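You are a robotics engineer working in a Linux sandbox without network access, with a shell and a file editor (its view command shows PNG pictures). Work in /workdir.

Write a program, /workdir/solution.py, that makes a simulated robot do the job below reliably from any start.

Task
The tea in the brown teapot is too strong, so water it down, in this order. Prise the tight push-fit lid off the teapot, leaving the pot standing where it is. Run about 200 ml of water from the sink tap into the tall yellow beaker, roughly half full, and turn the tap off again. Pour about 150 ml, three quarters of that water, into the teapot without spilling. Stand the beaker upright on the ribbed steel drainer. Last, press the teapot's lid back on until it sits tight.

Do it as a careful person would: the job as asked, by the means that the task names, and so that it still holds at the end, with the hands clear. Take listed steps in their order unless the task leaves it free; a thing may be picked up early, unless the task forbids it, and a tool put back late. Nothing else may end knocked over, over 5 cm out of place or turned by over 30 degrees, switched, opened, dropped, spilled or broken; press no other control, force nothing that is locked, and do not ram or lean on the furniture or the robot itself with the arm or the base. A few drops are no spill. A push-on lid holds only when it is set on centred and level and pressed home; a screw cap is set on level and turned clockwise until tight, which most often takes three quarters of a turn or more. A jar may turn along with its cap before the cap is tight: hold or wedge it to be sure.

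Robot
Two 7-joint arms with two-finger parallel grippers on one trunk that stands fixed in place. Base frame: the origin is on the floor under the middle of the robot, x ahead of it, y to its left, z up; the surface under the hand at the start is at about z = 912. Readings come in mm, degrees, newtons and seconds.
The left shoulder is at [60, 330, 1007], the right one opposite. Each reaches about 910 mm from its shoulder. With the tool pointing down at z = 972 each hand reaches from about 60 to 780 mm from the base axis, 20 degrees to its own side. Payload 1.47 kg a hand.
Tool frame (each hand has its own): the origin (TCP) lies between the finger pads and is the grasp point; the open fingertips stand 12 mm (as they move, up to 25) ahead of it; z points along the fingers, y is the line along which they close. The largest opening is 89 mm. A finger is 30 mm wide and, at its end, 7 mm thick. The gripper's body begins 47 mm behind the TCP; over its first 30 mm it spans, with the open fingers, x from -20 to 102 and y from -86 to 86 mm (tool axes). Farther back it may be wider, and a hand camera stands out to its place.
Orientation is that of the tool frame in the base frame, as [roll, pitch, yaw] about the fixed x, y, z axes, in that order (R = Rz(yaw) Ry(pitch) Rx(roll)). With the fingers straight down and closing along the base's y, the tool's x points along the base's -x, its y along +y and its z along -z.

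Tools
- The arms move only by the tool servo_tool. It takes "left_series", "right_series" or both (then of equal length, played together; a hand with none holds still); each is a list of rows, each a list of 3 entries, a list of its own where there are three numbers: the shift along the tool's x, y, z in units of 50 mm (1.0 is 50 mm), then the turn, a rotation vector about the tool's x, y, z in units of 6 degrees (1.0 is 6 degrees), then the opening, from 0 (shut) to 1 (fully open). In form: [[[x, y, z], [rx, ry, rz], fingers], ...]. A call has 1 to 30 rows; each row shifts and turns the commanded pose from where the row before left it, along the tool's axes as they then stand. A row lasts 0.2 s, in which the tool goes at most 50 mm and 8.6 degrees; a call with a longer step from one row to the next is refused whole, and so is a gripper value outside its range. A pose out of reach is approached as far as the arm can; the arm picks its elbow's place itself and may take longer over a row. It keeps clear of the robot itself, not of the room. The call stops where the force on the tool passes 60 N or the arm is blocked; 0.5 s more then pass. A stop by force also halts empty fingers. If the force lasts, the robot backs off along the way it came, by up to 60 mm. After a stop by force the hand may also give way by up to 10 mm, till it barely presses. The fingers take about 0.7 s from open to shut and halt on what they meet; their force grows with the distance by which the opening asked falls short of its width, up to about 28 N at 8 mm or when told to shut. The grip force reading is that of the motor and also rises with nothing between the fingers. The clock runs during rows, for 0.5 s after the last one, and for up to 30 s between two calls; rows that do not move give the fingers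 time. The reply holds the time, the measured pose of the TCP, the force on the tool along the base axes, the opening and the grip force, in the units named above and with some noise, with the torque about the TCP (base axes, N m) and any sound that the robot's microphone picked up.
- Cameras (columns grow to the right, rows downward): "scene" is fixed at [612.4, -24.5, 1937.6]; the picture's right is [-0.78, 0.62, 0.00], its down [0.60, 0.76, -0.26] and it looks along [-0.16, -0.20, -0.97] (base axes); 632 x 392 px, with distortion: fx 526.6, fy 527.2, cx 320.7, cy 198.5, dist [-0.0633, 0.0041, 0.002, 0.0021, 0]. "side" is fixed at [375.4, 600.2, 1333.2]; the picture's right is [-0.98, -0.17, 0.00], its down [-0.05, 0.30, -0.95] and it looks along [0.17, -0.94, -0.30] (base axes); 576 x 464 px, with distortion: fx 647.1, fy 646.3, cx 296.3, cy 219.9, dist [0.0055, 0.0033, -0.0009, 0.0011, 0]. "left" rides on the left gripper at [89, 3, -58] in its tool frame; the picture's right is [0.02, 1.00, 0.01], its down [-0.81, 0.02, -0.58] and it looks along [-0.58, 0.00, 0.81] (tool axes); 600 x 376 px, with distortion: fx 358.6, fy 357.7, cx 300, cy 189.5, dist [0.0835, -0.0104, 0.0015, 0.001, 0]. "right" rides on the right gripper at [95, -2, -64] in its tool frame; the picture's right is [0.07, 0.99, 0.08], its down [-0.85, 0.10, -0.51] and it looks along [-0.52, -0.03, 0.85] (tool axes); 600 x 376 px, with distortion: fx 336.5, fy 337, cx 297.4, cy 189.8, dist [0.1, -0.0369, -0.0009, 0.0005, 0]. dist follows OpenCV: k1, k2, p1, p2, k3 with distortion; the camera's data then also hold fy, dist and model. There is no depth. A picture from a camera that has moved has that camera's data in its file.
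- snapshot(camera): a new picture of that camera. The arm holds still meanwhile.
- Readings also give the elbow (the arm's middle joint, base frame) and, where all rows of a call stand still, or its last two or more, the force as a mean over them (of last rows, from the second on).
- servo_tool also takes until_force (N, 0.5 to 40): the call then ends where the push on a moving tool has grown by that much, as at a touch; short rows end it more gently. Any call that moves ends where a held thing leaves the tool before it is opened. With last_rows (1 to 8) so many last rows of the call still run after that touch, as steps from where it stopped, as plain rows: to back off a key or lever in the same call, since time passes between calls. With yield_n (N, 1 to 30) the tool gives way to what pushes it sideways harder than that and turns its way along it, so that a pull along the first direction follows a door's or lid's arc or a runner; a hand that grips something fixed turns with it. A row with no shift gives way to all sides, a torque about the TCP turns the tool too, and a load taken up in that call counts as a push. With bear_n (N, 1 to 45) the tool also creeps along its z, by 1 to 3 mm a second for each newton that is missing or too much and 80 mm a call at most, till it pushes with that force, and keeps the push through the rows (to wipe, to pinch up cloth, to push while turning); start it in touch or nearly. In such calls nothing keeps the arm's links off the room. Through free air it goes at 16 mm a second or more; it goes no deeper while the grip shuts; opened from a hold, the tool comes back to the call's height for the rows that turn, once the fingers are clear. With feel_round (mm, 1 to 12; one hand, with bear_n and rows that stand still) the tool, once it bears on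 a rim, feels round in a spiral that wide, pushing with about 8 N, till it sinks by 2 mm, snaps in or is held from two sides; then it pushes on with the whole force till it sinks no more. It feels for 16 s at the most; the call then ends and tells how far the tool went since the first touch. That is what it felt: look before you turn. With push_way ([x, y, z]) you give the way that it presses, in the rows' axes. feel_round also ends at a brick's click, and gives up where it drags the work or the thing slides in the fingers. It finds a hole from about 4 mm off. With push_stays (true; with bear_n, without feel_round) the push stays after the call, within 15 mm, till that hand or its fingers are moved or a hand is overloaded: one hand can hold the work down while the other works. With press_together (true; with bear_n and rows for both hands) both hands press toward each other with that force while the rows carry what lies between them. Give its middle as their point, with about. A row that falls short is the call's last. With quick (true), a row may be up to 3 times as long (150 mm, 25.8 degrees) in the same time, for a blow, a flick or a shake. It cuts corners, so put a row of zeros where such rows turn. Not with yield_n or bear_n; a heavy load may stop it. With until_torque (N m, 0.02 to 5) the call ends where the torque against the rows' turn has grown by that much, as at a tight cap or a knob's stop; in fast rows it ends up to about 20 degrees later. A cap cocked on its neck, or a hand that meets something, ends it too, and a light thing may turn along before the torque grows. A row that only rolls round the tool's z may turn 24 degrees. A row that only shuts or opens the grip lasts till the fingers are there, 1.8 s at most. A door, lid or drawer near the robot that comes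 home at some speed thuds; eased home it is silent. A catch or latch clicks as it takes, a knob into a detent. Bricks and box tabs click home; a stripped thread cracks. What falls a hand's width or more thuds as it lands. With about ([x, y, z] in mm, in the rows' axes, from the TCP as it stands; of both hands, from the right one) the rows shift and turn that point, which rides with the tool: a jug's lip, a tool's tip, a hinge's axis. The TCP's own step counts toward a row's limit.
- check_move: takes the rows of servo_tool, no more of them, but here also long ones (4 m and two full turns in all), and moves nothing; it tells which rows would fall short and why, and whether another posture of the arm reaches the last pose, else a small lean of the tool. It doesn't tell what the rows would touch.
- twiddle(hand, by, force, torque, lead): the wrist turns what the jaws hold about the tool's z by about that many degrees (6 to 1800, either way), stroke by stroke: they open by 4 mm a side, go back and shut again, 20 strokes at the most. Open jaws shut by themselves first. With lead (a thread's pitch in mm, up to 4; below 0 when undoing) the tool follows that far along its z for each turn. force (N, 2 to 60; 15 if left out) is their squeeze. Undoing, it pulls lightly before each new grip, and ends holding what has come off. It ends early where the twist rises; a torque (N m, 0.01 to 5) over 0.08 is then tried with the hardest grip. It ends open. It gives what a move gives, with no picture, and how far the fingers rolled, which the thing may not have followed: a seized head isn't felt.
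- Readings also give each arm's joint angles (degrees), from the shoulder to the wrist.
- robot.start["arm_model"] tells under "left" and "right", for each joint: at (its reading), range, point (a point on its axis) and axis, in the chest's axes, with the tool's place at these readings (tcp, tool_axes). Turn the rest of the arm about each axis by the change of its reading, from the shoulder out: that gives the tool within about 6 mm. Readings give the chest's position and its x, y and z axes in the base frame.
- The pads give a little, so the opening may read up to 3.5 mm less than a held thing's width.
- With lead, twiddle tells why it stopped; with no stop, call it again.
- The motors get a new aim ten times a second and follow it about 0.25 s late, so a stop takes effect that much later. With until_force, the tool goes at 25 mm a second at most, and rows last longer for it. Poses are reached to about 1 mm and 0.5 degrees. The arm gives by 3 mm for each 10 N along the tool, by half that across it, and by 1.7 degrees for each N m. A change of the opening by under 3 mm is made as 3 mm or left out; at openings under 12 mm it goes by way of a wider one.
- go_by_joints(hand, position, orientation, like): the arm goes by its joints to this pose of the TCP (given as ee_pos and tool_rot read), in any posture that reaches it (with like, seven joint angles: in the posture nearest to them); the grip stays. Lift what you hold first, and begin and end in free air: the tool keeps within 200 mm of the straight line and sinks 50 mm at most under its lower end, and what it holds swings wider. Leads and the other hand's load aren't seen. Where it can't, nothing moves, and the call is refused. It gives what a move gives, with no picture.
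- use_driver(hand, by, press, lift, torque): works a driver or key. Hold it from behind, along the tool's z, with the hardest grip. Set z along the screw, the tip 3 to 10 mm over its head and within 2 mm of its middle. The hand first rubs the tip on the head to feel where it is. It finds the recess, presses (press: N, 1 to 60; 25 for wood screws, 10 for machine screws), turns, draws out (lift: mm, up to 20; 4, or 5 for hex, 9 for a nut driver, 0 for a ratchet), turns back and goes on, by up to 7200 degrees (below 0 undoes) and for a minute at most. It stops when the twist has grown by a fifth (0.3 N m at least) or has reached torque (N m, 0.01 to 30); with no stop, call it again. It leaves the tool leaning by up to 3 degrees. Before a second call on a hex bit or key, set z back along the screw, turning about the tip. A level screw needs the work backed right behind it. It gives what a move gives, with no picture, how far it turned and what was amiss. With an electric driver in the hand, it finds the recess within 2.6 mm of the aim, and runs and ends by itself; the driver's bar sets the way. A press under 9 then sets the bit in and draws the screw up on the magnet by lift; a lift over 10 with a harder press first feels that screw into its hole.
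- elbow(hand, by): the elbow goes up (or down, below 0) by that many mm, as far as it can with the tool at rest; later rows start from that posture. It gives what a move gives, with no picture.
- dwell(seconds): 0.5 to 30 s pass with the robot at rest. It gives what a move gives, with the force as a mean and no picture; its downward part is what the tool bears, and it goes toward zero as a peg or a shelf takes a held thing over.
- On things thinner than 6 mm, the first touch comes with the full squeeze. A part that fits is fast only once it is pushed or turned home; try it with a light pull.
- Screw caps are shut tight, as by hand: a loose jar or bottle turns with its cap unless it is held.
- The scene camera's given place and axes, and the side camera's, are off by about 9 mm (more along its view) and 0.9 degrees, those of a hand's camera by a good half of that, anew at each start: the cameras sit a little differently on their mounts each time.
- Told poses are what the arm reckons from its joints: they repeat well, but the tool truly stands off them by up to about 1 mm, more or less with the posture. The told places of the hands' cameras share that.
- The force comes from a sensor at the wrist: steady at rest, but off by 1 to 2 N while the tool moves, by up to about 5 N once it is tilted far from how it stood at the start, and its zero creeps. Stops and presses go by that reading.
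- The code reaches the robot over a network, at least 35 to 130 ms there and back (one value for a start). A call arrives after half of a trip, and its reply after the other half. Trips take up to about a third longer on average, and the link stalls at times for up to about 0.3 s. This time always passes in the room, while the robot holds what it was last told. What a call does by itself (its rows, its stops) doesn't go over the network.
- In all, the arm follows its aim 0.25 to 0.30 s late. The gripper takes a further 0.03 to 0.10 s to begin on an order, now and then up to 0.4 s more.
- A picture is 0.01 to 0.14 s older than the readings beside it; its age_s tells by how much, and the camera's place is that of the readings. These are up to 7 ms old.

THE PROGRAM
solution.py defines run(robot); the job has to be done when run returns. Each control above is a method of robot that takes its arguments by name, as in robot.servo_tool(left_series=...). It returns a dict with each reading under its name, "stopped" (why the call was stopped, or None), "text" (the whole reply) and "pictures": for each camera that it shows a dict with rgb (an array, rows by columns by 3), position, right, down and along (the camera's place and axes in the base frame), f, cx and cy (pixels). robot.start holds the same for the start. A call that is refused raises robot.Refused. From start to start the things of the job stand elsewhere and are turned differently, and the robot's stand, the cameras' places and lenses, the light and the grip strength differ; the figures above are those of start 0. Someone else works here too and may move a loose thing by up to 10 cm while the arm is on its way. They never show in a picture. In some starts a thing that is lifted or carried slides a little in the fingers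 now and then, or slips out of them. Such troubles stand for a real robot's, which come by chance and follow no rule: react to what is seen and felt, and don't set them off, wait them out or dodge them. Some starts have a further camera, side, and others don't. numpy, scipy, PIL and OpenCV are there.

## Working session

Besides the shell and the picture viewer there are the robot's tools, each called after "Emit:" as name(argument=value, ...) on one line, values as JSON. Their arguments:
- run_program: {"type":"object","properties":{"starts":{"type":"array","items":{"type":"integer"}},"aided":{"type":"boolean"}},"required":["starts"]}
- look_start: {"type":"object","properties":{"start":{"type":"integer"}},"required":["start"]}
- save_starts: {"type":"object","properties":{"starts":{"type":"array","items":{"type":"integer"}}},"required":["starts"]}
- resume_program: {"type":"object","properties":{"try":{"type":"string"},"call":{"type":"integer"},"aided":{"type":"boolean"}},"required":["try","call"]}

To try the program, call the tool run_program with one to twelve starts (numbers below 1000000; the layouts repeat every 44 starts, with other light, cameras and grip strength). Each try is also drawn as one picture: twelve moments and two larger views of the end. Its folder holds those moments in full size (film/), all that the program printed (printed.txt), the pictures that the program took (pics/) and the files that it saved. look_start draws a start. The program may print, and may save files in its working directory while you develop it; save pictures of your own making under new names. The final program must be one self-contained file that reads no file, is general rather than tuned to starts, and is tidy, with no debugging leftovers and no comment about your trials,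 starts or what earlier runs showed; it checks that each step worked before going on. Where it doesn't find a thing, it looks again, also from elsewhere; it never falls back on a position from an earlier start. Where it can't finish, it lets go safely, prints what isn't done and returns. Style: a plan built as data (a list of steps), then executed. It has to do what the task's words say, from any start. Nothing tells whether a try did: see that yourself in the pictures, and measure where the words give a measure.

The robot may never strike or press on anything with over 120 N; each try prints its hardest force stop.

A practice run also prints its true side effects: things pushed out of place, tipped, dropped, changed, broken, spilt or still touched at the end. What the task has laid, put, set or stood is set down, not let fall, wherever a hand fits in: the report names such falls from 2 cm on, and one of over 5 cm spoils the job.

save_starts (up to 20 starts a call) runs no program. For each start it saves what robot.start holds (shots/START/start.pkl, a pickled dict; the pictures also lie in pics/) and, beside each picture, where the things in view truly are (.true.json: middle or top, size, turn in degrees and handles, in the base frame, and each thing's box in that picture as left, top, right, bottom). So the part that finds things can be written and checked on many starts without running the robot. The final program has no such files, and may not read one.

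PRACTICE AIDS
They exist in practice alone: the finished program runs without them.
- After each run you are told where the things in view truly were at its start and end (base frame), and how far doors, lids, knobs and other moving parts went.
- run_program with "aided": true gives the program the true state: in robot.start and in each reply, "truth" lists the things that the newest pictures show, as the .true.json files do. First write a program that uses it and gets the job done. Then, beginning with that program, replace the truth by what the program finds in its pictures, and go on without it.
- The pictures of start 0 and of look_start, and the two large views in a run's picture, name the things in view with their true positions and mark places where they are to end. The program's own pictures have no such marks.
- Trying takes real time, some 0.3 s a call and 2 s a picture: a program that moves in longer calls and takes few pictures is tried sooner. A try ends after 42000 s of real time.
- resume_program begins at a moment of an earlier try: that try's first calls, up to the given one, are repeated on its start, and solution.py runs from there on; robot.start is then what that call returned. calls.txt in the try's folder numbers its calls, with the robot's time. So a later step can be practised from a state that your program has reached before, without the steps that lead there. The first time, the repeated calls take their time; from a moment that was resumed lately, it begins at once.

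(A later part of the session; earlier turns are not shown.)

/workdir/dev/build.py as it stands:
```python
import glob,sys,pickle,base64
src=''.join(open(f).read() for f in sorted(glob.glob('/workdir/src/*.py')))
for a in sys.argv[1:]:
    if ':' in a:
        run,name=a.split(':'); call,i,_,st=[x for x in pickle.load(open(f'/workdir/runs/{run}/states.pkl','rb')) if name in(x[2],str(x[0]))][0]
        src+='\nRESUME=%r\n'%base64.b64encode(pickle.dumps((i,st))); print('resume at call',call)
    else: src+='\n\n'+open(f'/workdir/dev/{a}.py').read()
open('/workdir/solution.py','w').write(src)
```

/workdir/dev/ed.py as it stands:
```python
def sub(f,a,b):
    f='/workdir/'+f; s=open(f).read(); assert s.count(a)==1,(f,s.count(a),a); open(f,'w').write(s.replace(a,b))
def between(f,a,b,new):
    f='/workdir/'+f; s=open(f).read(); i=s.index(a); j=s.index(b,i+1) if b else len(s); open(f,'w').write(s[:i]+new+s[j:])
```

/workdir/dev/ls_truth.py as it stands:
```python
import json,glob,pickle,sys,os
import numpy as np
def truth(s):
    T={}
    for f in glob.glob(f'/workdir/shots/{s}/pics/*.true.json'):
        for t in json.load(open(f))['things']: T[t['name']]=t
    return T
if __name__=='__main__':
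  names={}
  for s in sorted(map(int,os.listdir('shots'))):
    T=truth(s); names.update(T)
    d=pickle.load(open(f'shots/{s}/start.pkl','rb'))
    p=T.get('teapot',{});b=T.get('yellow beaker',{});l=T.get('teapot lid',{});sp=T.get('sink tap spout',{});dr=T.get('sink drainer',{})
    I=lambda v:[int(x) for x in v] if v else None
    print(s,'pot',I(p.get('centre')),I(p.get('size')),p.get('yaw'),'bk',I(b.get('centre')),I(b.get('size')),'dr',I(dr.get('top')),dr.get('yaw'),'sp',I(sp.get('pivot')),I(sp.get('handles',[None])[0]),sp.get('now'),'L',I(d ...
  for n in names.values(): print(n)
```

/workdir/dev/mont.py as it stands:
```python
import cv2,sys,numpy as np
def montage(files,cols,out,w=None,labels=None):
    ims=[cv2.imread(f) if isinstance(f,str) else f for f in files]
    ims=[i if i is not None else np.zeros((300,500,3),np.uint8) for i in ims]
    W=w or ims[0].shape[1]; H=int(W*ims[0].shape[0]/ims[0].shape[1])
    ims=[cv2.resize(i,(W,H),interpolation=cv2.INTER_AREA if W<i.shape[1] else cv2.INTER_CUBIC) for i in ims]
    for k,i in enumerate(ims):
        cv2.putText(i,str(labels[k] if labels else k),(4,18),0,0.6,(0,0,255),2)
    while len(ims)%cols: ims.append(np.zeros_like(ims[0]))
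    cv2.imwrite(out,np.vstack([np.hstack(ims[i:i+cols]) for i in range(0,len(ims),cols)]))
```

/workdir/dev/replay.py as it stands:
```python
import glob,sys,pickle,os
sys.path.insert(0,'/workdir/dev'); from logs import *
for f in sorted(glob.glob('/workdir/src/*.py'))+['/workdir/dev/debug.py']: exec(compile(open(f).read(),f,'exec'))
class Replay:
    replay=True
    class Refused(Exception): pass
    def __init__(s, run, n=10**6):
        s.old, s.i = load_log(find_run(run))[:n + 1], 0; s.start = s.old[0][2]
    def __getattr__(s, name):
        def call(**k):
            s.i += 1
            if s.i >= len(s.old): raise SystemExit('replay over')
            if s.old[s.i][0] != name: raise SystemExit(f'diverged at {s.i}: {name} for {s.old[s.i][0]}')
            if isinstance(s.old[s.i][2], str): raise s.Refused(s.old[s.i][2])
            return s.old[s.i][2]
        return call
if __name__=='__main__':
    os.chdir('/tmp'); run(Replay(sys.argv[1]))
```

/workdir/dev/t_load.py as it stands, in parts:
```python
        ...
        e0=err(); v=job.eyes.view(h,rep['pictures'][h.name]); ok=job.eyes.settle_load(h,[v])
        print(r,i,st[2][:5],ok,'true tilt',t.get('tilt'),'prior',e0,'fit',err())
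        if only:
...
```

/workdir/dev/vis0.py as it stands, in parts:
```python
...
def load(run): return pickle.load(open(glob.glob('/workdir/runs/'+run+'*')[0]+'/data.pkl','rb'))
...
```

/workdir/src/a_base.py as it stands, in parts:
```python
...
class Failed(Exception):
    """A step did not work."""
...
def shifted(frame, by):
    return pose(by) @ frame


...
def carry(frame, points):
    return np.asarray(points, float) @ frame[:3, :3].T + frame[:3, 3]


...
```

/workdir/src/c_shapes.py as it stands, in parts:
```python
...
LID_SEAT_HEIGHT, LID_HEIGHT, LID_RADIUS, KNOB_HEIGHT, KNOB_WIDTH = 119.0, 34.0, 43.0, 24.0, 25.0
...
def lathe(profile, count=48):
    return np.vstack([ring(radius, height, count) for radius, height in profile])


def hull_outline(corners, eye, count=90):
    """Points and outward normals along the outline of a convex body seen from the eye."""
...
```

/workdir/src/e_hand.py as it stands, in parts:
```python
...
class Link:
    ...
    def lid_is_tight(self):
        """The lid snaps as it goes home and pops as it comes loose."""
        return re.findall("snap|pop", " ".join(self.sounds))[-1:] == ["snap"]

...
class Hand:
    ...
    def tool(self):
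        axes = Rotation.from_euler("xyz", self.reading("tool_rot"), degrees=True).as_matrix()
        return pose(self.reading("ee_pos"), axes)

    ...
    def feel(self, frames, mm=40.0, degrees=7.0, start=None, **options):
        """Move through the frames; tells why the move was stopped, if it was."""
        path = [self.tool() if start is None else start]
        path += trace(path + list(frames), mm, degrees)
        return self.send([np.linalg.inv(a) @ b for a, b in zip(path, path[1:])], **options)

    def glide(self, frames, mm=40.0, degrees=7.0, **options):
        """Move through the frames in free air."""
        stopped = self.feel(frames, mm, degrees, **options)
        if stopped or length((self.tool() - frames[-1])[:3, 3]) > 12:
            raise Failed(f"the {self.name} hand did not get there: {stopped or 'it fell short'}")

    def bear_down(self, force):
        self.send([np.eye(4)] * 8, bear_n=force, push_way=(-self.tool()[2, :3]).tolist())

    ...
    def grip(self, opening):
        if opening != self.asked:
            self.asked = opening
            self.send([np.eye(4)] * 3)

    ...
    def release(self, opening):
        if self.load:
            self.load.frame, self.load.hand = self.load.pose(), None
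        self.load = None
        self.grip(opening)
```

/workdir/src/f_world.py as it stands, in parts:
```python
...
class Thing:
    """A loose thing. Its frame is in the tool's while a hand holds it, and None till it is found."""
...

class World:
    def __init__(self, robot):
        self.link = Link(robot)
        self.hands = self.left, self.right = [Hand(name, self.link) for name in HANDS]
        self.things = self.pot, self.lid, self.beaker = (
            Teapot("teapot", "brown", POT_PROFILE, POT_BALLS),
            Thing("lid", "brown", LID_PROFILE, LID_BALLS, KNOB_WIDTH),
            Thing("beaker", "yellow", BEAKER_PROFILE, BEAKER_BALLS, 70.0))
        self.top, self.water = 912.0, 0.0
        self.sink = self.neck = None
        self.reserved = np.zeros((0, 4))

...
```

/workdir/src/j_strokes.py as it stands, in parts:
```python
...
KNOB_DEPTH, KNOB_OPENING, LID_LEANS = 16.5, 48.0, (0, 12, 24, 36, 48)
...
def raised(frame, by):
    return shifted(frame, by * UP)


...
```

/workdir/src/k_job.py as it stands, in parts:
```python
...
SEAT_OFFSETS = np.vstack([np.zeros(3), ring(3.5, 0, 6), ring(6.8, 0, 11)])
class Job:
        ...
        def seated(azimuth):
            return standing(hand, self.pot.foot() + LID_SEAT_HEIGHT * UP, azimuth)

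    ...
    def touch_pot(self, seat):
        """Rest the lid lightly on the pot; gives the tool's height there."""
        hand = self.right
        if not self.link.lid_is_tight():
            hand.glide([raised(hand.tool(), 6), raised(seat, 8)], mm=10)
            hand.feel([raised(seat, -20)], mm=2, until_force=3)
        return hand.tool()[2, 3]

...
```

View /tmp/a.png

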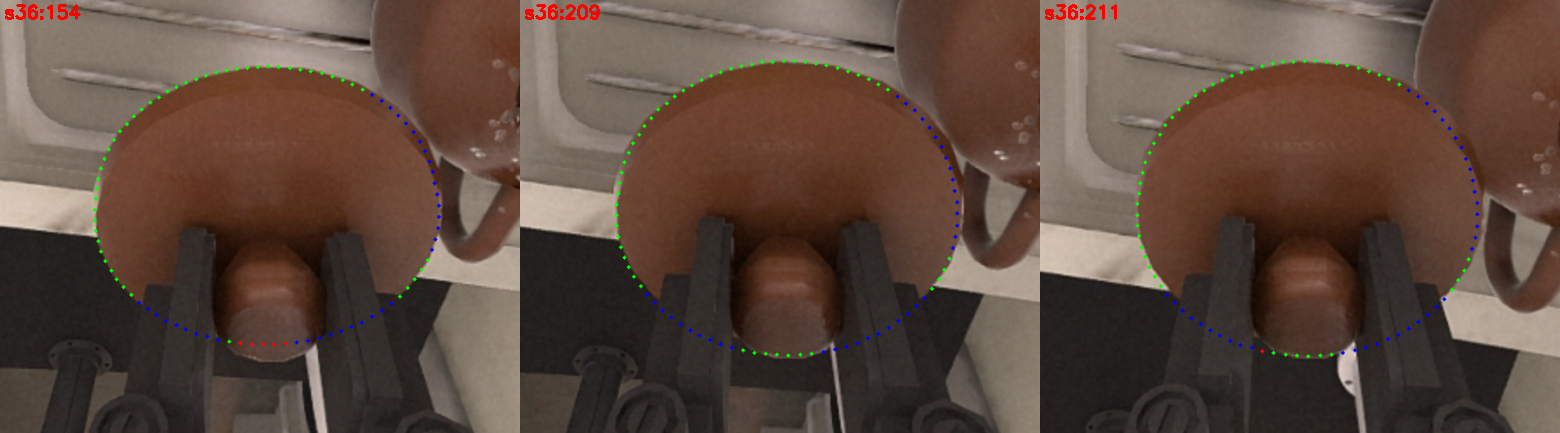

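```bash
cd /workdir && R="030_start8 030_start9 030_start11 030_start14 030_start15 030_start18 030_start22 030_start20 030_start36 028_start8 028_start3_ 028_start4 028_start6 028_start7 028_start10"; R=${R/028_start3_ /}; python dev/t_load.py $R > /tmp/l0.txt; cat > /tmp/e.py <<'EOF'
from ed import *
sub('src/f_world.py','''class World:''','''class Lid(Thing):
    def outlines(self, frame, eye):
        """The knob's top hides the far rim where it stands out beyond it."""
        points, normals = hull_outline(carry(frame, lathe([*self.profile, (9.8, LID_HEIGHT)])), eye)
        heights = carry(np.linalg.inv(frame), points)[:, 2]
        real = (heights < 7.5) | (heights > LID_HEIGHT - 0.5)
        return [(self.colour, points[real], normals[real], 0.0)]


class World:''')
sub('src/f_world.py','Thing("lid"','Lid("lid"')
EOF
PYTHONPATH=dev python /tmp/e.py; python dev/t_load.py $R > /tmp/l1.txt; paste <(sed 's/true tilt //; s/_start/s/' /tmp/l0.txt) <(sed 's/.*fit/new/' /tmp/l1.txt) | grep -v "^028.*press" | tr -s ' '
```

```text
030s8 29 lay_l True 7 prior [0.8 2.2 1.8] [-0.2 -0.1] fit [ 0.3 -0.2 0.8] [0.3 1.5]	new [0.6 0.3 2.2] [-0.4 0.9]
030s8 31 lay_l True 6 prior [0.2 1.1 1. ] [-0.6 -1.6] fit [ 0.3 -0.9 1.6] [-1.3 -0.7]	new [ 0.3 -0.9 1.6] [-1.3 -0.8]
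030s8 126 press True 0 prior [ 1.1 -0. 1.1] [0.1 0.2] fit [-0.6 0.3 -0.7] [1.5 0.3]	new [-0.6 0.3 -0.8] [2. 0.5]
030s9 29 lay_l True 0 prior [ 0.9 -0.4 1.2] [ 0. -0.] fit [ 0.5 -0.2 -2.5] [-0.2 -0.1]	new [ 0.5 -0.1 -2.6] [-0. -0.1]
030s9 31 lay_l True 0 prior [ 1.6 -0.1 1.5] [ 0.1 -0. ] fit [ 1.7 -0.6 -4.3] [ 2.3 -0.4]	new [ 1.5 -0.6 -4.3] [ 1.5 -0.2]
030s9 128 press True 0 prior [2.6 1.2 0.9] [-0.3 0.2] fit [ 2.4 0.4 -0.8] [-0.3 0.6]	new [ 2.4 0.4 -0.8] [-0.2 0.6]
030s11 28 lay_l True 0 prior [0.9 0.4 0.8] [0.1 0. ] fit [-0.4 -0.2 -1.4] [-0.5 -1.1]	new [-0.1 0.1 -0.6] [-1. -1.8]
030s11 30 lay_l True 1 prior [ 0.6 -0.2 0.7] [0.7 1.1] fit [-1. -1. -2.3] [0.7 1.4]	new [-1. -0.9 -2. ] [0.5 1.2]
030s11 143 press True 1 prior [ 2.7 -1.1 1. ] [-0.2 0.3] fit [1. 0.5 0.4] [-0.9 -0.7]	new [1. 0.5 0.4] [-1. -0.8]
030s14 28 lay_l True 0 prior [ 1.2 -0.5 0.2] [0.1 0.1] fit [-0.4 0.4 -3.5] [ 0. -0.1]	new [-0.3 0.4 -3.3] [-0.5 0.1]
030s14 30 lay_l True 0 prior [ 0.8 -0.3 -0.9] [0. 0.1] fit [-0.2 0.7 -4.3] [ 1.5 -0.4]	new [-0.2 0.7 -4.3] [ 1.5 -0.4]
030s14 125 press True 1 prior [ 1.7 0.3 -0.6] [-0.2 1.5] fit [ 0.7 0.8 -1.6] [-0.9 0.8]	new [ 0.8 0.8 -1.5] [-1.4 0.8]
030s15 31 lay_l True 0 prior [-0.9 -0.8 -0.2] [0. 0.2] fit [-0.2 1.1 -0.6] [-0.2 -0.4]	new [-0.3 1.1 -0.9] [ 0.1 -0.3]
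030s15 33 lay_l True 1 prior [-0.2 -0.9 -0.5] [0.3 0.8] fit [ 0.7 1. -3. ] [2.3 0.8]	new [ 0.7 1. -3. ] [2.2 0.8]
030s15 133 press True 0 prior [ 2. -0.4 0.4] [0.1 0. ] fit [ 1.8 0.9 -0.8] [ 1.5 -0.4]	new [ 1.9 0.8 -0.5] [ 1.3 -0.4]
030s18 27 lay_l True 0 prior [ 0.8 -0.3 2.6] [-0.1 0.1] fit [-0.9 0.5 0. ] [-0.5 -0.3]	new [-0.9 0.5 0.1] [-0.6 -0.2]
030s18 29 lay_l True 0 prior [ 1. -0.6 2.9] [-0. 0.3] fit [-0.4 -0.2 -1. ] [1.7 0.2]	new [-0.4 -0.2 -1.1] [1.8 0.2]
030s18 128 press True 2 prior [4. 1.4 1.1] [ 0.2 -0. ] fit [ 1.3 0. -1.8] [0.1 0.4]	new [ 1.2 0.1 -2.1] [0.3 0.5]
030s22 27 lay_l True 0 prior [0.9 0.4 1.9] [-0.4 0. ] fit [-1.2 0.9 0.5] [-1.9 -1.2]	new [-1.3 0.9 0.4] [-1.8 -1.1]
030s22 29 lay_l True 2 prior [0.3 0.5 1.1] [1.4 1.1] fit [-1.9 1.1 -1.2] [2.4 0.9]	new [-1.9 1.1 -1.1] [2.3 0.9]
030s22 128 press True 0 prior [2. 0.4 1.4] [ 0.1 -1. ] fit [0.5 1.7 1.3] [-1.9 -2. ]	new [0.5 1.7 1.2] [-2. -2.1]
030s20 27 lay_l True 3 prior [ 4.7 -1.8 2.2] [0. 0.] fit [ 2.6 -1.1 -4. ] [ 0.6 -0.1]	new [ 2.6 -1.1 -3.7] [ 0.6 -0.1]
030s20 29 lay_l True 4 prior [ 5.7 -1.8 2.2] [-0.3 -0. ] fit [ 3.3 -1. -4.1] [ 0.3 -0.1]	new [ 3.3 -1. -4.1] [ 0.3 -0.2]
030s36 28 lay_l True 0 prior [ 1.1 0.3 -0.6] [-0.2 -0.1] fit [ 1. -2.6 -3. ] [-0.3 0.8]	new [ 1. -2.5 -3.1] [-1.6 -0.3]
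030s36 30 lay_l True 1 prior [ 1.2 -0.2 -0.3] [-0.1 -1.2] fit [ 0.9 -3.1 -4.2] [1. 0.4]	new [ 1.1 -3.1 -4.1] [ 0.1 -0.3]
030s36 154 press True 1 prior [2.2 0.2 1.7] [0.5 2. ] fit [-0.2 -0.6 -1.5] [2.3 1.9]	new [ 1.9 -1. 2.6] [-0.5 2.5]
030s36 209 press True 1 prior [ 0.2 -0.6 -3.8] [0.5 0.3] fit [-0.3 -0.7 -2.1] [7.3 1.3]	new [ 0.1 -0.8 -0.8] [1.5 0.9]
030s36 211 press True 6 prior [ 0.3 -1. -1.5] [0.6 0.4] fit [ 0.5 -1. -2.4] [1.4 0.5]	new [ 0.4 -1. -2.6] [1.4 0.4]
028s8 29 lay_l True 2 prior [1.6 0.3 1.9] [0. 0.2] fit [ 0.1 1.1 -0.5] [ 1.1 -0.4]	new [ 0.1 1. -0.3] [ 1.1 -0.3]
028s8 31 lay_l True 15 prior [ 1.6 -1.7 3. ] [-1. 0.4] fit [ 0.1 1.3 -1. ] [ 5. -12.4]	new [ 0.1 1.4 -1.1] [ 4.9 -12.4]
028s8 35 lay_l True 18 prior [ 5.8 1.1 15.8] [0.1 0.1] fit [0.4 1.2 1.5] [ 6.2 -17.9]	new [-0.1 1.4 0.6] [ 3.1 -18.5]
028s8 37 lay_l True 18 prior [ 6.4 0.7 15.6] [1.8 0.9] fit [-0.7 1.4 -0.4] [ 7.3 -16.4]	new [-0.3 1.7 0.4] [ 12.1 -12.6]
028s8 41 lay_l True 16 prior [10.8 1.6 21.5] [-0.1 0. ] fit [0. 1.4 0.5] [ 4.9 -15. ]	new [0.1 1.4 0.7] [ 4.7 -14.9]
028s8 43 lay_l True 16 prior [11.1 1.6 21. ] [0.8 0.9] fit [-0.1 1. -0.5] [ 8.8 -14.2]	new [-0. 1.3 -0.2] [ 5.8 -14.8]
028s8 47 lay_l True 20 prior [10.6 0.5 20.1] [ 0.1 -0.2] fit [0.3 1.7 0.4] [ 4.9 -19.9]	new [0.4 1.6 0.6] [ 5. -20.]
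028s8 49 lay_l True 16 prior [10. 0.8 19.1] [-0.2 0.9] fit [-0.8 0.7 -1.3] [ 8. -13.5]	new [-0.7 0.6 -1. ] [ 6.3 -14.4]
028s8 53 lay_l True 14 prior [ 9.8 1.2 19.2] [-0.3 -0.2] fit [-0.4 0.7 0.1] [ 4.1 -13.4]	new [-0.4 0.8 0. ] [ 3.9 -13.7]
028s8 55 lay_l True 14 prior [10.3 1.1 19.1] [0.4 0.3] fit [ 9.4 0.8 16.9] [0.1 0.2]	new [-0.1 0.9 -0.2] [ 5.8 -12.5]
028s8 59 lay_l True 14 prior [ 9.8 1.2 18.7] [-0.3 0.1] fit [ 8.7 0.7 16.9] [-1.1 -0.4]	new [-0.6 0.9 -0.3] [ 3.9 -13.4]
028s8 61 lay_l True 14 prior [ 9.8 1.8 19.1] [-0.1 0.1] fit [-0.8 1. -0.8] [ 7.8 -12.2]	new [-0.7 1.3 -0.5] [ 5.5 -12.6]
028s8 65 lay_l True 17 prior [ 9.8 1.2 19.6] [-0.4 0.1] fit [2. 1.3 5.5] [ 8.6 -11.3]	new [-0.5 1.5 0. ] [ 3.9 -16.7]
028s8 67 lay_l True 16 prior [10.5 1.3 19.4] [-0. 0.6] fit [0.5 1.4 0.6] [ 13.4 -10. ]	new [ 0.1 1. -0.5] [ 5.3 -14.9]
028s4 29 lay_l True 1 prior [1. 1.6 3.9] [ 0.2 -0.3] fit [2.6 3.2 2.2] [ 0.4 -0.2]	new [2.6 3.2 2.1] [ 0.5 -0.2]
028s4 31 lay_l True 0 prior [0.8 1.2 3.8] [-0.3 -0.2] fit [2.4 3.2 1.7] [0.8 0.2]	new [2.3 3.2 1.5] [0.9 0.2]
028s6 28 lay_l True 1 prior [0.8 0.9 3.4] [-0.3 0.3] fit [2.5 1.1 2.1] [2.9 3.6]	new [2.4 0.7 1.4] [-1.6 0.2]
028s6 30 lay_l True 5 prior [0.5 1.7 3.8] [-3.1 -3.4] fit [ 1.4 0.6 -0.7] [-1.5 -1.2]	new [ 1.7 0.5 -0.4] [-3.3 -3. ]
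028s7 27 lay_l True 1 prior [4. 1.9 3.9] [-0.3 0.1] fit [ 2.9 3.3 -2. ] [ 0.5 -0.4]	new [ 2.9 3.3 -2. ] [ 0.5 -0.4]
028s7 29 lay_l True 1 prior [4.1 2.1 3.6] [-0.7 0.4] fit [ 4.1 4.4 -2.8] [5.5 2.2]	new [ 4.1 4.4 -2.7] [5.5 2.1]
028s10 27 lay_l True 7 prior [2.9 1. 2. ] [0.1 0.2] fit [2.8 2.5 2.3] [0.7 0.4]	new [2.6 2.4 2. ] [1.1 0.9]
028s10 29 lay_l True 6 prior [2.7 0.7 2.7] [-0.6 -0.2] fit [2.4 2.2 1.6] [1.1 1.4]	new [2.5 2.3 1.8] [1.1 1.6]
```

```bash
cd /workdir && cat > dev/touches.py <<'EOF'
import pickle,glob,sys,numpy as np
for f in sorted(glob.glob(f'/workdir/runs/{sys.argv[1]}*/log.pkl')):
  log=pickle.load(open(f,'rb')); out=[]; z0=None
  for i,(n,k,r,w) in enumerate(log):
    if isinstance(r,str) or n!='servo_tool': continue
    T={t['name']:t for t in r.get('truth') or []}
    def rel():
        if 'teapot' not in T or 'teapot lid' not in T: return ''
        a=np.radians(T['teapot']['yaw']); d=np.array(T['teapot lid']['centre'])-T['teapot']['centre']-2.3*np.array([np.cos(a),np.sin(a),0]); return f"({np.hypot(*d[:2]):.1f},{T['teapot lid'].get('tilt')})"
    if w[-1:]==['touch_pot'] and k.get('until_force'):
        z0=z0 or r['right_ee_pos'][2]; out.append(f"{r['right_ee_pos'][2]-z0:.1f}{rel()}")
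    if k.get('bear_n',0)>3 and out: out.append(f"P{k['bear_n']}{rel()}")
    if out and r.get('heard'): out.append(r['heard'])
  if len(out)>3: print(f.split('/')[3],*out)
EOF
python dev/touches.py "0[23]"
```

```text
026_start17 0.0(5.2,1) P14(5.2,0) P22(6.0,0) -0.7(5.9,0) -0.5(4.1,0) -0.9(7.0,0) -1.0(8.8,0) -1.0(8.5,0) -1.1(5.6,0) 1.4(1.8,0) -0.9(5.3,0) -1.1(7.2,0) -0.8(9.8,0) -0.9(10.8,0) -0.9(12.4,0) -0.9(11.6,0) -0.9(10.7,0) -1.0(7.7,0) -1.1(5.6,0) 1.2(2.7,0) 1.4(1.4,0) -1.1(2.9,0) P14(2.0,0) P28(2.9,0) snap pop 1.5(7.4,0) P14(6.6,0) P22(7.4,0) 1.0(7.4,0) 0.6(5.0,0) 0.7(8.6,0) 0.6(9.5,0) 0.9(9.8,0) 0.7(7.6,0) 0.6(4.0,0) 0.7(5.3,0) 0.8(8.8,0) 0.7(10.9,0) 0.6(13.5,0) 0.7(12.3,0) 0.8(13.0,0) 0.9(11.9,0) 0.9(9.6,0) 0.6(8.3,0) 0.6(3.8,0) 2.8(0.5,0) 3.2(0.6,0) P14(0.6,0) snap pop 1.0(7.4,0) P14(7.4,0) P22(6.8,0) 0.8(7.4,0) 1.0(4.8,0) 0.9(8.2,0) 0.5(9.5,0) 0.8(9.0,0) 0.9(6.8,0) 0.6(3.1,0) 0.5(5.0,0) 0.8(7.9,0) 0.8(10.9,0) 0.7(13.5,0) 0.7(13.0,0) 0.6(13.0,0) 0.6(11.9,0) 0.4(8.6,0) 0.6(6.0,0) 4.2(2.7,0) 2.8(0.6,0) 2.6(0.4,0) P14(0.9,0) snap pop 0.3(6.6,0) P14(6.6,0) P22(6.6,0) 0.3(7.4,0) 0.1(5.0,0) 0.1(8.2,0) 0.4(10.2,0) 0.4(8.1,0) 0.2(6.8,0) 0.1(3.1,0) 0.3(5.3,0) 0.3(7.9,0) 0.3(11.9,0) -0.2(13.0,0) 0.3(13.0,0) -0.1(13.4,0) 0.3(11.0,0) 0.0(8.6,0) 0.1(6.0,0) 1.5(2.9,0) 2.4(0.6,0) 2.4(2.9,0) P14(0.6,0) snap pop 1.2(8.0,0) P14(8.0,0) P22(7.4,0) 0.9(7.4,0) 0.7(4.8,0) 0.8(8.6,0) 0.8(9.6,0) 0.9(9.9,0) 0.8(6.7,0) 0.9(3.7,0) 0.9(5.3,0) 1.0(8.9,0) 0.8(10.9,0) 1.0(13.1,0) 0.9(13.1,0) 0.6(13.5,0) 0.8(11.0,0) 0.6(8.6,0) 0.7(6.1,0) 0.7(2.7,0) 3.0(1.0,0) 3.1(0.9,0) P14(0.4,0) snap
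028_start10 0.0(4.8,9) P14(5.8,0) P22(4.8,0) -5.8(6.7,0) -5.8(3.9,0) -6.0(5.1,0) -6.0(9.2,0) -5.9(10.8,0) -6.2(9.2,0) -6.1(6.5,0) -3.5(0.3,0) -3.6(3.3,0) -6.1(7.5,0) -6.1(9.7,0) -6.0(12.3,0) -6.1(12.8,0) -5.9(13.1,0) -6.1(12.8,0) -6.0(11.2,0) -5.9(8.0,0) -6.1(4.2,0) -3.7(0.9,0) P14(0.9,0) snap
028_start12 0.0(4.3,14) P14(5.2,4) P22(5.2,3) -6.8(5.2,3) -6.1(1.2,4) -6.0(2.7,4) -6.6(6.1,4) -6.3(8.8,4) -6.5(7.0,4) -6.2(4.8,4) -6.1(2.4,4) -5.7(3.3,4) -6.4(5.8,3) -6.3(8.4,4) -6.7(9.7,3) -6.8(11.8,3) -4.6(11.2,4) -4.5(11.4,4) -4.0(9.8,4) -4.4(8.1,3) -4.7(5.1,3) -4.6(8.3,3) P14(6.9,0) P25(6.2,0) P35(5.7,0) P44(4.8,0) -5.3(1.2,0) P14(0.2,0) snap
028_start36 0.0(1.7,10) P14(1.7,5) P22(1.7,4) -3.8(1.7,4) -4.0(3.3,4) -3.9(4.4,4) -3.9(3.2,4) -3.6(0.8,4) -3.9(3.3,4) -3.7(5.4,4) -4.8(8.3,4) -4.7(9.1,4) -3.7(7.2,4) -4.0(6.9,4) -3.9(5.5,4) -4.3(5.0,4) -4.1(4.9,4) -4.3(5.5,4) -3.8(7.4,4) -3.9(7.6,4) -4.2(8.4,4) -3.5(2.4,4) P14(3.7,3) P25(3.7,3) P35(3.7,0) P44(4.4,0) -3.6(0.4,0) P14(0.8,1) snap
028_start39 0.0(3.5,2) P14(4.5,0) P22(4.5,0) -0.4(0.9,1) -2.9(5.5,1) -3.0(3.3,0) -2.7(3.3,1) -3.1(1.5,0) snap pop -3.1(4.0,0) -3.2(6.6,0) -3.3(10.5,0) -3.1(9.1,0) -3.4(9.0,0) -3.2(6.7,0) -3.2(4.3,0) -3.4(4.2,0) -3.5(4.5,0) -3.3(5.0,0) -3.4(8.1,0) -3.3(9.4,0) -3.5(9.3,0) -3.4(3.6,0) P14(4.5,0) P25(4.5,0) P35(5.5,0) P44(6.5,0) -2.1(0.9,1) P14(0.9,1) snap
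028_start6 0.0(4.4,12) P14(4.4,7) P22(3.4,5) -3.9(4.4,6) -3.7(1.3,6) -4.0(3.7,6) -4.4(7.4,6) -4.4(8.3,6) -4.1(6.6,6) -4.1(4.5,6) -4.1(2.8,6) -3.4(3.9,6) -3.3(7.0,6) -3.9(8.7,6) -4.5(11.0,6) -4.5(11.5,6) -4.7(11.5,6) -4.3(10.2,6) -3.9(8.1,6) -3.6(5.6,6) -3.4(3.6,6) -3.2(1.6,6) P14(1.6,5) P25(0.3,2) snap
028_start7 0.0(3.3,3) P14(2.4,0) P22(2.4,0) -1.9(3.3,0) -2.0(5.3,0) -2.2(6.0,0) -2.0(6.1,0) -2.0(4.1,0) 0.3(1.2,0) -2.0(3.3,0) -2.0(8.8,0) -1.9(9.4,0) -2.1(9.6,0) -2.1(10.0,0) -2.2(8.9,0) -2.3(7.6,0) -0.3(4.8,2) -0.4(4.2,2) -0.4(4.2,2) -0.3(5.8,2) -0.4(6.4,2) 1.1(2.0,2) P14(1.3,2) snap
030_start36 0.0(3.5,1) P14(4.6,0) P22(3.2,0) 2.3(0.4,2) 0.7(4.5,2) 0.5(3.7,2) 0.3(2.5,2) 0.4(3.0,2) 0.0(4.3,2) 0.1(4.8,2) 0.1(8.4,2) 0.4(6.9,2) 0.5(5.8,2) -0.1(5.8,2) 2.1(6.7,5) 2.3(6.0,5) 2.0(6.1,4) 1.5(7.3,5) 1.7(7.3,5) 1.8(7.1,5) 5.4(8.4,9) 5.5(7.1,9) P14(8.0,7) P25(8.9,0) P35(8.9,0) P44(8.9,0) 2.0(1.7,6) P14(1.7,5) P22(1.7,5) 1.6(0.8,6) 0.4(3.4,6) 1.6(2.8,6) 1.2(4.1,6) 1.9(3.8,6) 1.6(3.5,6) 2.0(3.2,6) 0.2(6.3,6) 0.9(5.7,6) 1.7(6.9,6) 1.6(7.0,6) 1.2(7.4,6) 0.8(8.2,5) 1.2(6.8,6) 0.8(6.3,5) 1.4(6.5,6) 1.3(5.4,5) 1.7(6.2,6) 1.6(1.3,6) P14(1.5,5) P25(2.4,5) P35(3.4,2) P44(4.4,0) snap
```

```bash
cd /workdir && cat > /tmp/e.py <<'EOF'
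from ed import *
between('src/k_job.py','        seat = seated(azimuth)\n','        hand.release(KNOB_OPENING)\n        self.pot.covered','''        self.feel_for_seat(seated(azimuth))
''')
between('src/k_job.py','    def touch_pot(','    # ---- the beaker','''    def touch_pot(self, place):
        """Rest the lid lightly on the pot; gives the tool's height there."""
        hand = self.right
        if not self.link.lid_is_tight():
            hand.glide([raised(hand.tool(), 6), raised(place, 10)], mm=10)
            hand.feel([raised(place, 7), raised(place, -20)], mm=2, until_force=3)
        return hand.tool()[2, 3]

    def press_home(self, forces):
        """Press harder and harder till the lid snaps, then ease off; tells whether it did."""
        for force in forces:
            self.right.bear_down(force)
            if self.link.lid_is_tight():
                break
        self.right.bear_down(3)
        return self.link.lid_is_tight()

    def feel_for_seat(self, seat):
        """Press the lid on at the seat, or else round it wherever it rests higher than flat on the rim.

        Where it is centred, its tight fit holds it up. A fresh grip lets a cocked lid fall level.
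        """
        flat = -np.inf
        for offset in SEAT_OFFSETS:
            place = shifted(seat, offset)
            if self.touch_pot(place) > flat + 1.2 or self.link.lid_is_tight():
                if self.press_home((14, 22)):
                    return
                self.right.grip(KNOB_WIDTH + 8)
                self.right.grip(0.0)
                flat = self.touch_pot(place)
                if self.press_home((18, 34)):
                    return
        raise Failed("the lid does not sit tight")

''')
EOF
PYTHONPATH=dev python /tmp/e.py; python dev/mock.py "[0,16,19]" | cut -c1-100; python dev/build.py debug
```

```text
0 ok t172 c84 p36 sw0 wet0 cpu6 approach_be[-90,15]0.5 face_lever[50,30]0.8 pour[-75,-45,44]2.5 gras
16 ok t179 c87 p36 sw6 wet0 cpu7 approach_be[-15,15]0.4 face_lever[40,38]1.2 pour[0,45,44]2.5 grasp_
19 ok t182 c89 p36 sw8 wet0 cpu7 approach_be[-90,15]0.6 face_lever[10,38]1.1 pour[-60,45,44]2.7 gras
```

Emit:
run_program(starts=[16,19,20,21,23,24,25,26,27,28,29,30], aided=true)

```text
start 16: the program ran to its end; ended at 241 s after 141 calls; force stops 0; side effects: none; picture: runs/032_start16/film.png
truly, at the start (base frame, mm): teapot middle [558.0, -240.0, 966.0], turned -6.0 degrees; yellow beaker middle [725.0, -96.0, 968.0], turned 87.0 degrees; teapot lid middle [560.0, -240.0, 1041.0], turned -6.0 degrees; dinner plate middle [601.0, -455.0, 1046.0], turned -96.0 degrees; dinner plate middle [597.0, -495.0, 1036.0], turned -96.0 degrees
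truly, at the end (base frame, mm): teapot middle [559.0, -239.0, 966.0], turned -6.0 degrees; yellow beaker middle [707.0, -132.0, 968.0], turned 70.0 degrees; teapot lid middle [561.0, -240.0, 1041.0], turned -5.0 degrees; dinner plate middle [601.0, -455.0, 1046.0], turned -96.0 degrees; dinner plate middle [597.0, -495.0, 1036.0], turned -96.0 degrees; steel side plate middle [593.0, -534.0, 1025.0], turned -96.0 degrees; dinner plate middle [588.0, -580.0, 1045.0], turned -96.0 degrees
truly, parts that move: sink tap spout turns from 0 (shut) to 60 (open) degrees: -52 at the start, -52 to -52 on the way, -52 at the end; sink tap lever turns from 0 (shut) to 40 (open) degrees: 0 at the start, 0 to 5.7 on the way, 0 at the end

start 19: the program ran to its end; ended at 401 s after 238 calls; force stops 0; side effects: none; picture: runs/032_start19/film.png
truly, at the start (base frame, mm): teapot middle [568.0, -136.0, 969.0], turned -79.0 degrees; yellow beaker middle [406.0, -132.0, 970.0], turned -73.0 degrees; teapot lid middle [569.0, -138.0, 1044.0], turned -79.0 degrees; sink tap spout middle [728.0, 92.0, 1161.0], turned to -52.0 degrees (shut 0.0, open 60.0)
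truly, at the end (base frame, mm): teapot middle [570.0, -136.0, 969.0], turned -79.0 degrees; yellow beaker middle [677.0, -16.0, 970.0], turned -102.0 degrees; dinner plate middle [593.0, -350.0, 1049.0], turned -88.0 degrees; dinner plate middle [594.0, -390.0, 1039.0], turned -88.0 degrees; steel side plate middle [596.0, -429.0, 1028.0], turned -88.0 degrees; dinner plate middle [597.0, -476.0, 1048.0], turned -88.0 degrees; teapot lid middle [570.0, -138.0, 1044.0], turned -79.0 degrees
truly, parts that move: sink tap spout turns from 0 (shut) to 60 (open) degrees: -52 at the start, -52 to -52 on the way, -52 at the end; sink tap lever turns from 0 (shut) to 40 (open) degrees: 0 at the start, 0 to 4.1 on the way, 0 at the end

start 20: the program ran to its end; ended at 284 s after 165 calls; force stops 0; side effects: none; picture: runs/032_start20/film.png
truly, at the start (base frame, mm): teapot middle [735.0, -213.0, 974.0], turned 172.0 degrees; yellow beaker middle [466.0, -81.0, 974.0], turned 146.0 degrees; sink drainer top [584.0, -252.0, 912.0], turned -96.0 degrees; dinner plate middle [569.0, -442.0, 1053.0], turned -96.0 degrees; dinner plate middle [564.0, -482.0, 1043.0], turned -96.0 degrees
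truly, at the end (base frame, mm): teapot middle [735.0, -212.0, 974.0], turned 172.0 degrees; yellow beaker middle [455.0, -97.0, 974.0], turned 179.0 degrees; sink drainer top [584.0, -252.0, 912.0], turned -96.0 degrees; dinner plate middle [569.0, -442.0, 1053.0], turned -96.0 degrees; dinner plate middle [564.0, -482.0, 1043.0], turned -96.0 degrees; steel side plate middle [560.0, -521.0, 1032.0], turned -96.0 degrees; dinner plate middle [555.0, -567.0, 1052.0], turned -96.0 degrees; teapot lid middle [517.0, -271.0, 929.0], turned 139.0 degrees; steel side plate middle [552.0, -600.0, 1016.0], turned -96.0 degrees
truly, parts that move: sink tap spout turns from 0 (shut) to 60 (open) degrees: -52 at the start, -52 to -52 on the way, -52 at the end; sink tap lever turns from 0 (shut) to 40 (open) degrees: 0 at the start, 0 to 4.2 on the way, 0 at the end

start 21: the program ran to its end; ended at 262 s after 143 calls; force stops 0; side effects: none; picture: runs/032_start21/film.png
truly, at the start (base frame, mm): teapot middle [658.0, -169.0, 965.0], turned 11.0 degrees; yellow beaker middle [449.0, -162.0, 966.0], turned -128.0 degrees; sink drainer top [626.0, -174.0, 904.0], turned -93.0 degrees; dinner plate middle [622.0, -365.0, 1045.0], turned -93.0 degrees; teapot lid middle [660.0, -168.0, 1040.0], turned 11.0 degrees; dinner plate middle [620.0, -405.0, 1034.0], turned -93.0 degrees; sink tap spout middle [794.0, 64.0, 1157.0], turned to -52.0 degrees (shut 0.0, open 60.0); steel side plate middle [618.0, -444.0, 1024.0], turned -93.0 degrees; dinner plate middle [616.0, -491.0, 1044.0], turned -93.0 degrees
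truly, at the end (base frame, mm): teapot middle [659.0, -170.0, 965.0], turned 11.0 degrees; yellow beaker middle [484.0, -123.0, 966.0], turned -113.0 degrees; sink drainer top [626.0, -174.0, 904.0], turned -93.0 degrees; dinner plate middle [622.0, -365.0, 1045.0], turned -93.0 degrees; dinner plate middle [620.0, -405.0, 1034.0], turned -93.0 degrees; steel side plate middle [618.0, -444.0, 1024.0], turned -93.0 degrees; dinner plate middle [616.0, -491.0, 1044.0], turned -93.0 degrees; teapot lid middle [661.0, -170.0, 1040.0], turned 41.0 degrees
truly, parts that move: sink tap spout turns from 0 (shut) to 60 (open) degrees: -52 at the start, -52 to -52 on the way, -52 at the end; sink tap lever turns from 0 (shut) to 40 (open) degrees: 0 at the start, 0 to 4.9 on the way, 0 at the end

start 23: the program ran to its end; ended at 263 s after 150 calls; force stops 0; side effects: none; picture: runs/032_start23/film.png
truly, at the start (base frame, mm): teapot middle [571.0, -213.0, 964.0], turned 2.0 degrees; yellow beaker middle [555.0, -6.0, 965.0], turned 57.0 degrees; sink drainer top [554.0, -174.0, 903.0], turned -88.0 degrees; sink tap spout middle [702.0, 77.0, 1156.0], turned to -52.0 degrees (shut 0.0, open 60.0); teapot lid middle [573.0, -213.0, 1039.0], turned 2.0 degrees; washing up liquid bottle cap middle [757.0, 162.0, 1145.0], turned -38.0 degrees; dinner plate middle [566.0, -365.0, 1044.0], turned -88.0 degrees; washing up liquid bottle middle [757.0, 162.0, 1028.0], turned -38.0 degrees
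truly, at the end (base frame, mm): teapot middle [570.0, -213.0, 964.0], turned 2.0 degrees; yellow beaker middle [553.0, -33.0, 965.0], turned 62.0 degrees; sink drainer top [554.0, -174.0, 903.0], turned -88.0 degrees; dinner plate middle [566.0, -365.0, 1044.0], turned -88.0 degrees; dinner plate middle [568.0, -404.0, 1033.0], turned -88.0 degrees; steel side plate middle [569.0, -444.0, 1023.0], turned -88.0 degrees; dinner plate middle [571.0, -490.0, 1043.0], turned -88.0 degrees; teapot lid middle [573.0, -213.0, 1039.0], turned -26.0 degrees; sink tap spout middle [702.0, 77.0, 1156.0], turned to -52.0 degrees (shut 0.0, open 60.0); washing up liquid bottle cap middle [757.0, 162.0, 1145.0], turned -38.0 degrees
truly, parts that move: sink tap spout turns from 0 (shut) to 60 (open) degrees: -52 at the start, -52 to -52 on the way, -52 at the end; sink tap lever turns from 0 (shut) to 40 (open) degrees: 0 at the start, 0 to 4.5 on the way, 0 at the end

start 24: the program ran to its end; ended at 263 s after 158 calls; force stops 0; side effects: none; picture: runs/032_start24/film.png
truly, at the start (base frame, mm): teapot middle [517.0, -207.0, 970.0], turned -1.0 degrees; yellow beaker middle [398.0, -63.0, 972.0], turned -63.0 degrees; teapot lid middle [519.0, -207.0, 1045.0], turned -1.0 degrees; dinner plate middle [573.0, -407.0, 1050.0], turned -91.0 degrees; dinner plate middle [573.0, -446.0, 1040.0], turned -91.0 degrees; sink tap spout middle [733.0, 27.0, 1162.0], turned to -52.0 degrees (shut 0.0, open 60.0); steel side plate middle [572.0, -486.0, 1029.0], turned -91.0 degrees
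truly, at the end (base frame, mm): teapot middle [518.0, -208.0, 970.0], turned -1.0 degrees; yellow beaker middle [431.0, -69.0, 972.0], turned -16.0 degrees; dinner plate middle [573.0, -407.0, 1050.0], turned -91.0 degrees; teapot lid middle [520.0, -208.0, 1045.0], turned -1.0 degrees; dinner plate middle [573.0, -446.0, 1040.0], turned -91.0 degrees; steel side plate middle [572.0, -486.0, 1029.0], turned -91.0 degrees; dinner plate middle [571.0, -533.0, 1049.0], turned -91.0 degrees; red dish cloth middle [605.0, 594.0, 1020.0], its own corners [[520.0, 674.0, 1025.0], [543.0, 505.0, 1011.0], [675.0, 511.0, 1002.0], [654.0, 694.0, 1009.0]], 100% lying open
truly, parts that move: sink tap spout turns from 0 (shut) to 60 (open) degrees: -52 at the start, -52 to -52 on the way, -52 at the end; sink tap lever turns from 0 (shut) to 40 (open) degrees: 0 at the start, 0 to 4.9 on the way, -0 at the end

start 25: the program ran to its end; ended at 278 s after 160 calls; force stops 0; side effects: none; picture: runs/032_start25/film.png
truly, at the start (base frame, mm): teapot middle [611.0, -236.0, 960.0], turned 179.0 degrees; yellow beaker middle [596.0, -67.0, 962.0], turned -139.0 degrees; teapot lid middle [609.0, -235.0, 1035.0], turned 179.0 degrees; dinner plate middle [594.0, -419.0, 1040.0], turned -93.0 degrees; dinner plate middle [592.0, -458.0, 1030.0], turned -93.0 degrees
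truly, at the end (base frame, mm): teapot middle [610.0, -236.0, 960.0], turned 178.0 degrees; yellow beaker middle [683.0, -95.0, 962.0], turned -138.0 degrees; dinner plate middle [594.0, -419.0, 1040.0], turned -93.0 degrees; dinner plate middle [592.0, -458.0, 1030.0], turned -93.0 degrees; teapot lid middle [608.0, -236.0, 1035.0], turned -148.0 degrees; steel side plate middle [590.0, -498.0, 1019.0], turned -93.0 degrees; dinner plate middle [588.0, -544.0, 1039.0], turned -93.0 degrees
truly, parts that move: sink tap spout turns from 0 (shut) to 60 (open) degrees: -52 at the start, -52 to -52 on the way, -52 at the end; sink tap lever turns from 0 (shut) to 40 (open) degrees: 0 at the start, 0 to 4.7 on the way, 1.3 at the end

start 26: the program ran to its end; ended at 68 s after 43 calls; force stops 0; side effects: teapot/cap is still touched; picture: runs/032_start26/film.png
truly, at the start (base frame, mm): teapot middle [403.0, -151.0, 977.0], turned 102.0 degrees; yellow beaker middle [578.0, -220.0, 978.0], turned 106.0 degrees; sink drainer top [558.0, -226.0, 916.0], turned -91.0 degrees; teapot lid middle [402.0, -148.0, 1052.0], turned 102.0 degrees; sink tap spout middle [720.0, 16.0, 1169.0], turned to -52.0 degrees (shut 0.0, open 60.0); dinner plate middle [559.0, -417.0, 1057.0], turned -91.0 degrees; dinner plate middle [559.0, -457.0, 1046.0], turned -91.0 degrees; washing up liquid bottle middle [780.0, 98.0, 1042.0], turned -37.0 degrees; sink tap lever middle [763.0, -102.0, 990.0], turned to 0.0 degrees (shut 0.0, open 40.0); steel side plate middle [558.0, -497.0, 1036.0], turned -91.0 degrees; dinner plate middle [557.0, -543.0, 1056.0], turned -91.0 degrees
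truly, at the end (base frame, mm): teapot middle [403.0, -152.0, 977.0], turned 102.0 degrees; yellow beaker middle [578.0, -220.0, 978.0], turned 106.0 degrees; sink drainer top [558.0, -226.0, 916.0], turned -91.0 degrees; teapot lid middle [389.0, -337.0, 1287.0], turned 90.0 degrees; dinner plate middle [559.0, -417.0, 1057.0], turned -91.0 degrees; dinner plate middle [559.0, -457.0, 1046.0], turned -91.0 degrees; steel side plate middle [558.0, -497.0, 1036.0], turned -91.0 degrees; dinner plate middle [557.0, -543.0, 1056.0], turned -91.0 degrees
truly, parts that move: sink tap spout turns from 0 (shut) to 60 (open) degrees: -52 at the start, -52 to -52 on the way, -52 at the end; sink tap lever turns from 0 (shut) to 40 (open) degrees: 0 at the start, 0 to 0 on the way, 0 at the end

start 27: the program ran to its end; ended at 234 s after 136 calls; force stops 0; side effects: none; picture: runs/032_start27/film.png
truly, at the start (base frame, mm): teapot middle [666.0, -113.0, 974.0], turned -2.0 degrees; yellow beaker middle [578.0, 60.0, 975.0], turned -120.0 degrees; sink drainer top [621.0, -107.0, 912.0], turned -86.0 degrees; dinner plate middle [640.0, -297.0, 1054.0], turned -86.0 degrees; dinner plate middle [643.0, -337.0, 1043.0], turned -86.0 degrees; teapot lid middle [668.0, -113.0, 1049.0], turned -2.0 degrees; steel side plate middle [646.0, -376.0, 1033.0], turned -86.0 degrees; dinner plate middle [649.0, -422.0, 1053.0], turned -86.0 degrees
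truly, at the end (base frame, mm): teapot middle [666.0, -113.0, 974.0], turned -2.0 degrees; yellow beaker middle [591.0, 30.0, 975.0], turned -103.0 degrees; sink drainer top [621.0, -107.0, 912.0], turned -86.0 degrees; dinner plate middle [640.0, -297.0, 1054.0], turned -86.0 degrees; dinner plate middle [643.0, -337.0, 1043.0], turned -86.0 degrees; dinner plate middle [649.0, -422.0, 1053.0], turned -86.0 degrees; steel side plate middle [646.0, -376.0, 1033.0], turned -86.0 degrees; sink tap spout middle [759.0, 150.0, 1166.0], turned to -52.0 degrees (shut 0.0, open 60.0)
truly, parts that move: sink tap spout turns from 0 (shut) to 60 (open) degrees: -52 at the start, -52 to -52 on the way, -52 at the end; sink tap lever turns from 0 (shut) to 40 (open) degrees: 0 at the start, 0 to 5.3 on the way, -0 at the end

start 28: the program ran to its end; ended at 304 s after 178 calls; force stops 0; side effects: none; picture: runs/032_start28/film.png
truly, at the start (base frame, mm): teapot middle [498.0, -297.0, 971.0], turned -5.0 degrees; yellow beaker middle [477.0, -70.0, 972.0], turned 138.0 degrees; sink drainer top [599.0, -264.0, 910.0], turned -95.0 degrees; sink tap spout middle [778.0, -33.0, 1163.0], turned to -52.0 degrees (shut 0.0, open 60.0); teapot lid middle [501.0, -297.0, 1046.0], turned -5.0 degrees; washing up liquid bottle cap middle [862.0, 65.0, 1153.0], turned -140.0 degrees; dinner plate middle [586.0, -454.0, 1051.0], turned -95.0 degrees; hand wash bottle cap middle [863.0, 215.0, 1158.0], turned -68.0 degrees
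truly, at the end (base frame, mm): teapot middle [498.0, -297.0, 971.0], turned -5.0 degrees; yellow beaker middle [516.0, -108.0, 972.0], turned 110.0 degrees; sink drainer top [599.0, -264.0, 910.0], turned -95.0 degrees; teapot lid middle [500.0, -297.0, 1046.0], turned -5.0 degrees; dinner plate middle [586.0, -454.0, 1051.0], turned -95.0 degrees; dinner plate middle [583.0, -494.0, 1040.0], turned -95.0 degrees; steel side plate middle [579.0, -533.0, 1030.0], turned -95.0 degrees; dinner plate middle [575.0, -580.0, 1050.0], turned -95.0 degrees; steel side plate middle [572.0, -613.0, 1014.0], turned -95.0 degrees
truly, parts that move: sink tap spout turns from 0 (shut) to 60 (open) degrees: -52 at the start, -52 to -52 on the way, -52 at the end; sink tap lever turns from 0 (shut) to 40 (open) degrees: 0 at the start, 0 to 5.4 on the way, 0 at the end

start 29: the program ran to its end; ended at 243 s after 140 calls; force stops 0; side effects: none; picture: runs/032_start29/film.png
truly, at the start (base frame, mm): teapot middle [466.0, -63.0, 978.0], turned 92.0 degrees; yellow beaker middle [644.0, -221.0, 979.0], turned 158.0 degrees; sink drainer top [625.0, -157.0, 917.0], turned -92.0 degrees; teapot lid middle [465.0, -61.0, 1053.0], turned 92.0 degrees
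truly, at the end (base frame, mm): teapot middle [465.0, -63.0, 978.0], turned 93.0 degrees; yellow beaker middle [731.0, -20.0, 979.0], turned -169.0 degrees; sink drainer top [625.0, -157.0, 917.0], turned -92.0 degrees; dinner plate middle [624.0, -348.0, 1058.0], turned -92.0 degrees; dinner plate middle [623.0, -388.0, 1048.0], turned -92.0 degrees; dinner plate middle [621.0, -474.0, 1057.0], turned -92.0 degrees; steel side plate middle [622.0, -428.0, 1037.0], turned -92.0 degrees; teapot lid middle [465.0, -60.0, 1053.0], turned 152.0 degrees; steel side plate middle [620.0, -508.0, 1021.0], turned -92.0 degrees
truly, parts that move: sink tap spout turns from 0 (shut) to 60 (open) degrees: -52 at the start, -52 to -52 on the way, -52 at the end; sink tap lever turns from 0 (shut) to 40 (open) degrees: 0 at the start, 0 to 6.7 on the way, 0.6 at the end

start 30: the program ran to its end; ended at 238 s after 147 calls; force stops 0; side effects: none; picture: runs/032_start30/film.png
truly, at the start (base frame, mm): teapot middle [681.0, -139.0, 972.0], turned -164.0 degrees; yellow beaker middle [510.0, 16.0, 974.0], turned 146.0 degrees; sink drainer top [655.0, -149.0, 911.0], turned -86.0 degrees; teapot lid middle [678.0, -140.0, 1047.0], turned -164.0 degrees; dinner plate middle [672.0, -339.0, 1052.0], turned -87.0 degrees; sink tap spout middle [796.0, 106.0, 1164.0], turned to -52.0 degrees (shut 0.0, open 60.0); dinner plate middle [675.0, -379.0, 1042.0], turned -86.0 degrees
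truly, at the end (base frame, mm): teapot middle [680.0, -139.0, 972.0], turned -163.0 degrees; yellow beaker middle [576.0, -11.0, 974.0], turned 147.0 degrees; sink drainer top [655.0, -149.0, 911.0], turned -86.0 degrees; dinner plate middle [672.0, -339.0, 1052.0], turned -87.0 degrees; dinner plate middle [675.0, -379.0, 1042.0], turned -86.0 degrees; steel side plate middle [677.0, -419.0, 1031.0], turned -86.0 degrees; dinner plate middle [680.0, -465.0, 1051.0], turned -86.0 degrees
truly, parts that move: sink tap spout turns from 0 (shut) to 60 (open) degrees: -52 at the start, -52 to -52 on the way, -52 at the end; sink tap lever turns from 0 (shut) to 40 (open) degrees: 0 at the start, 0 to 5.5 on the way, 0 at the end
```

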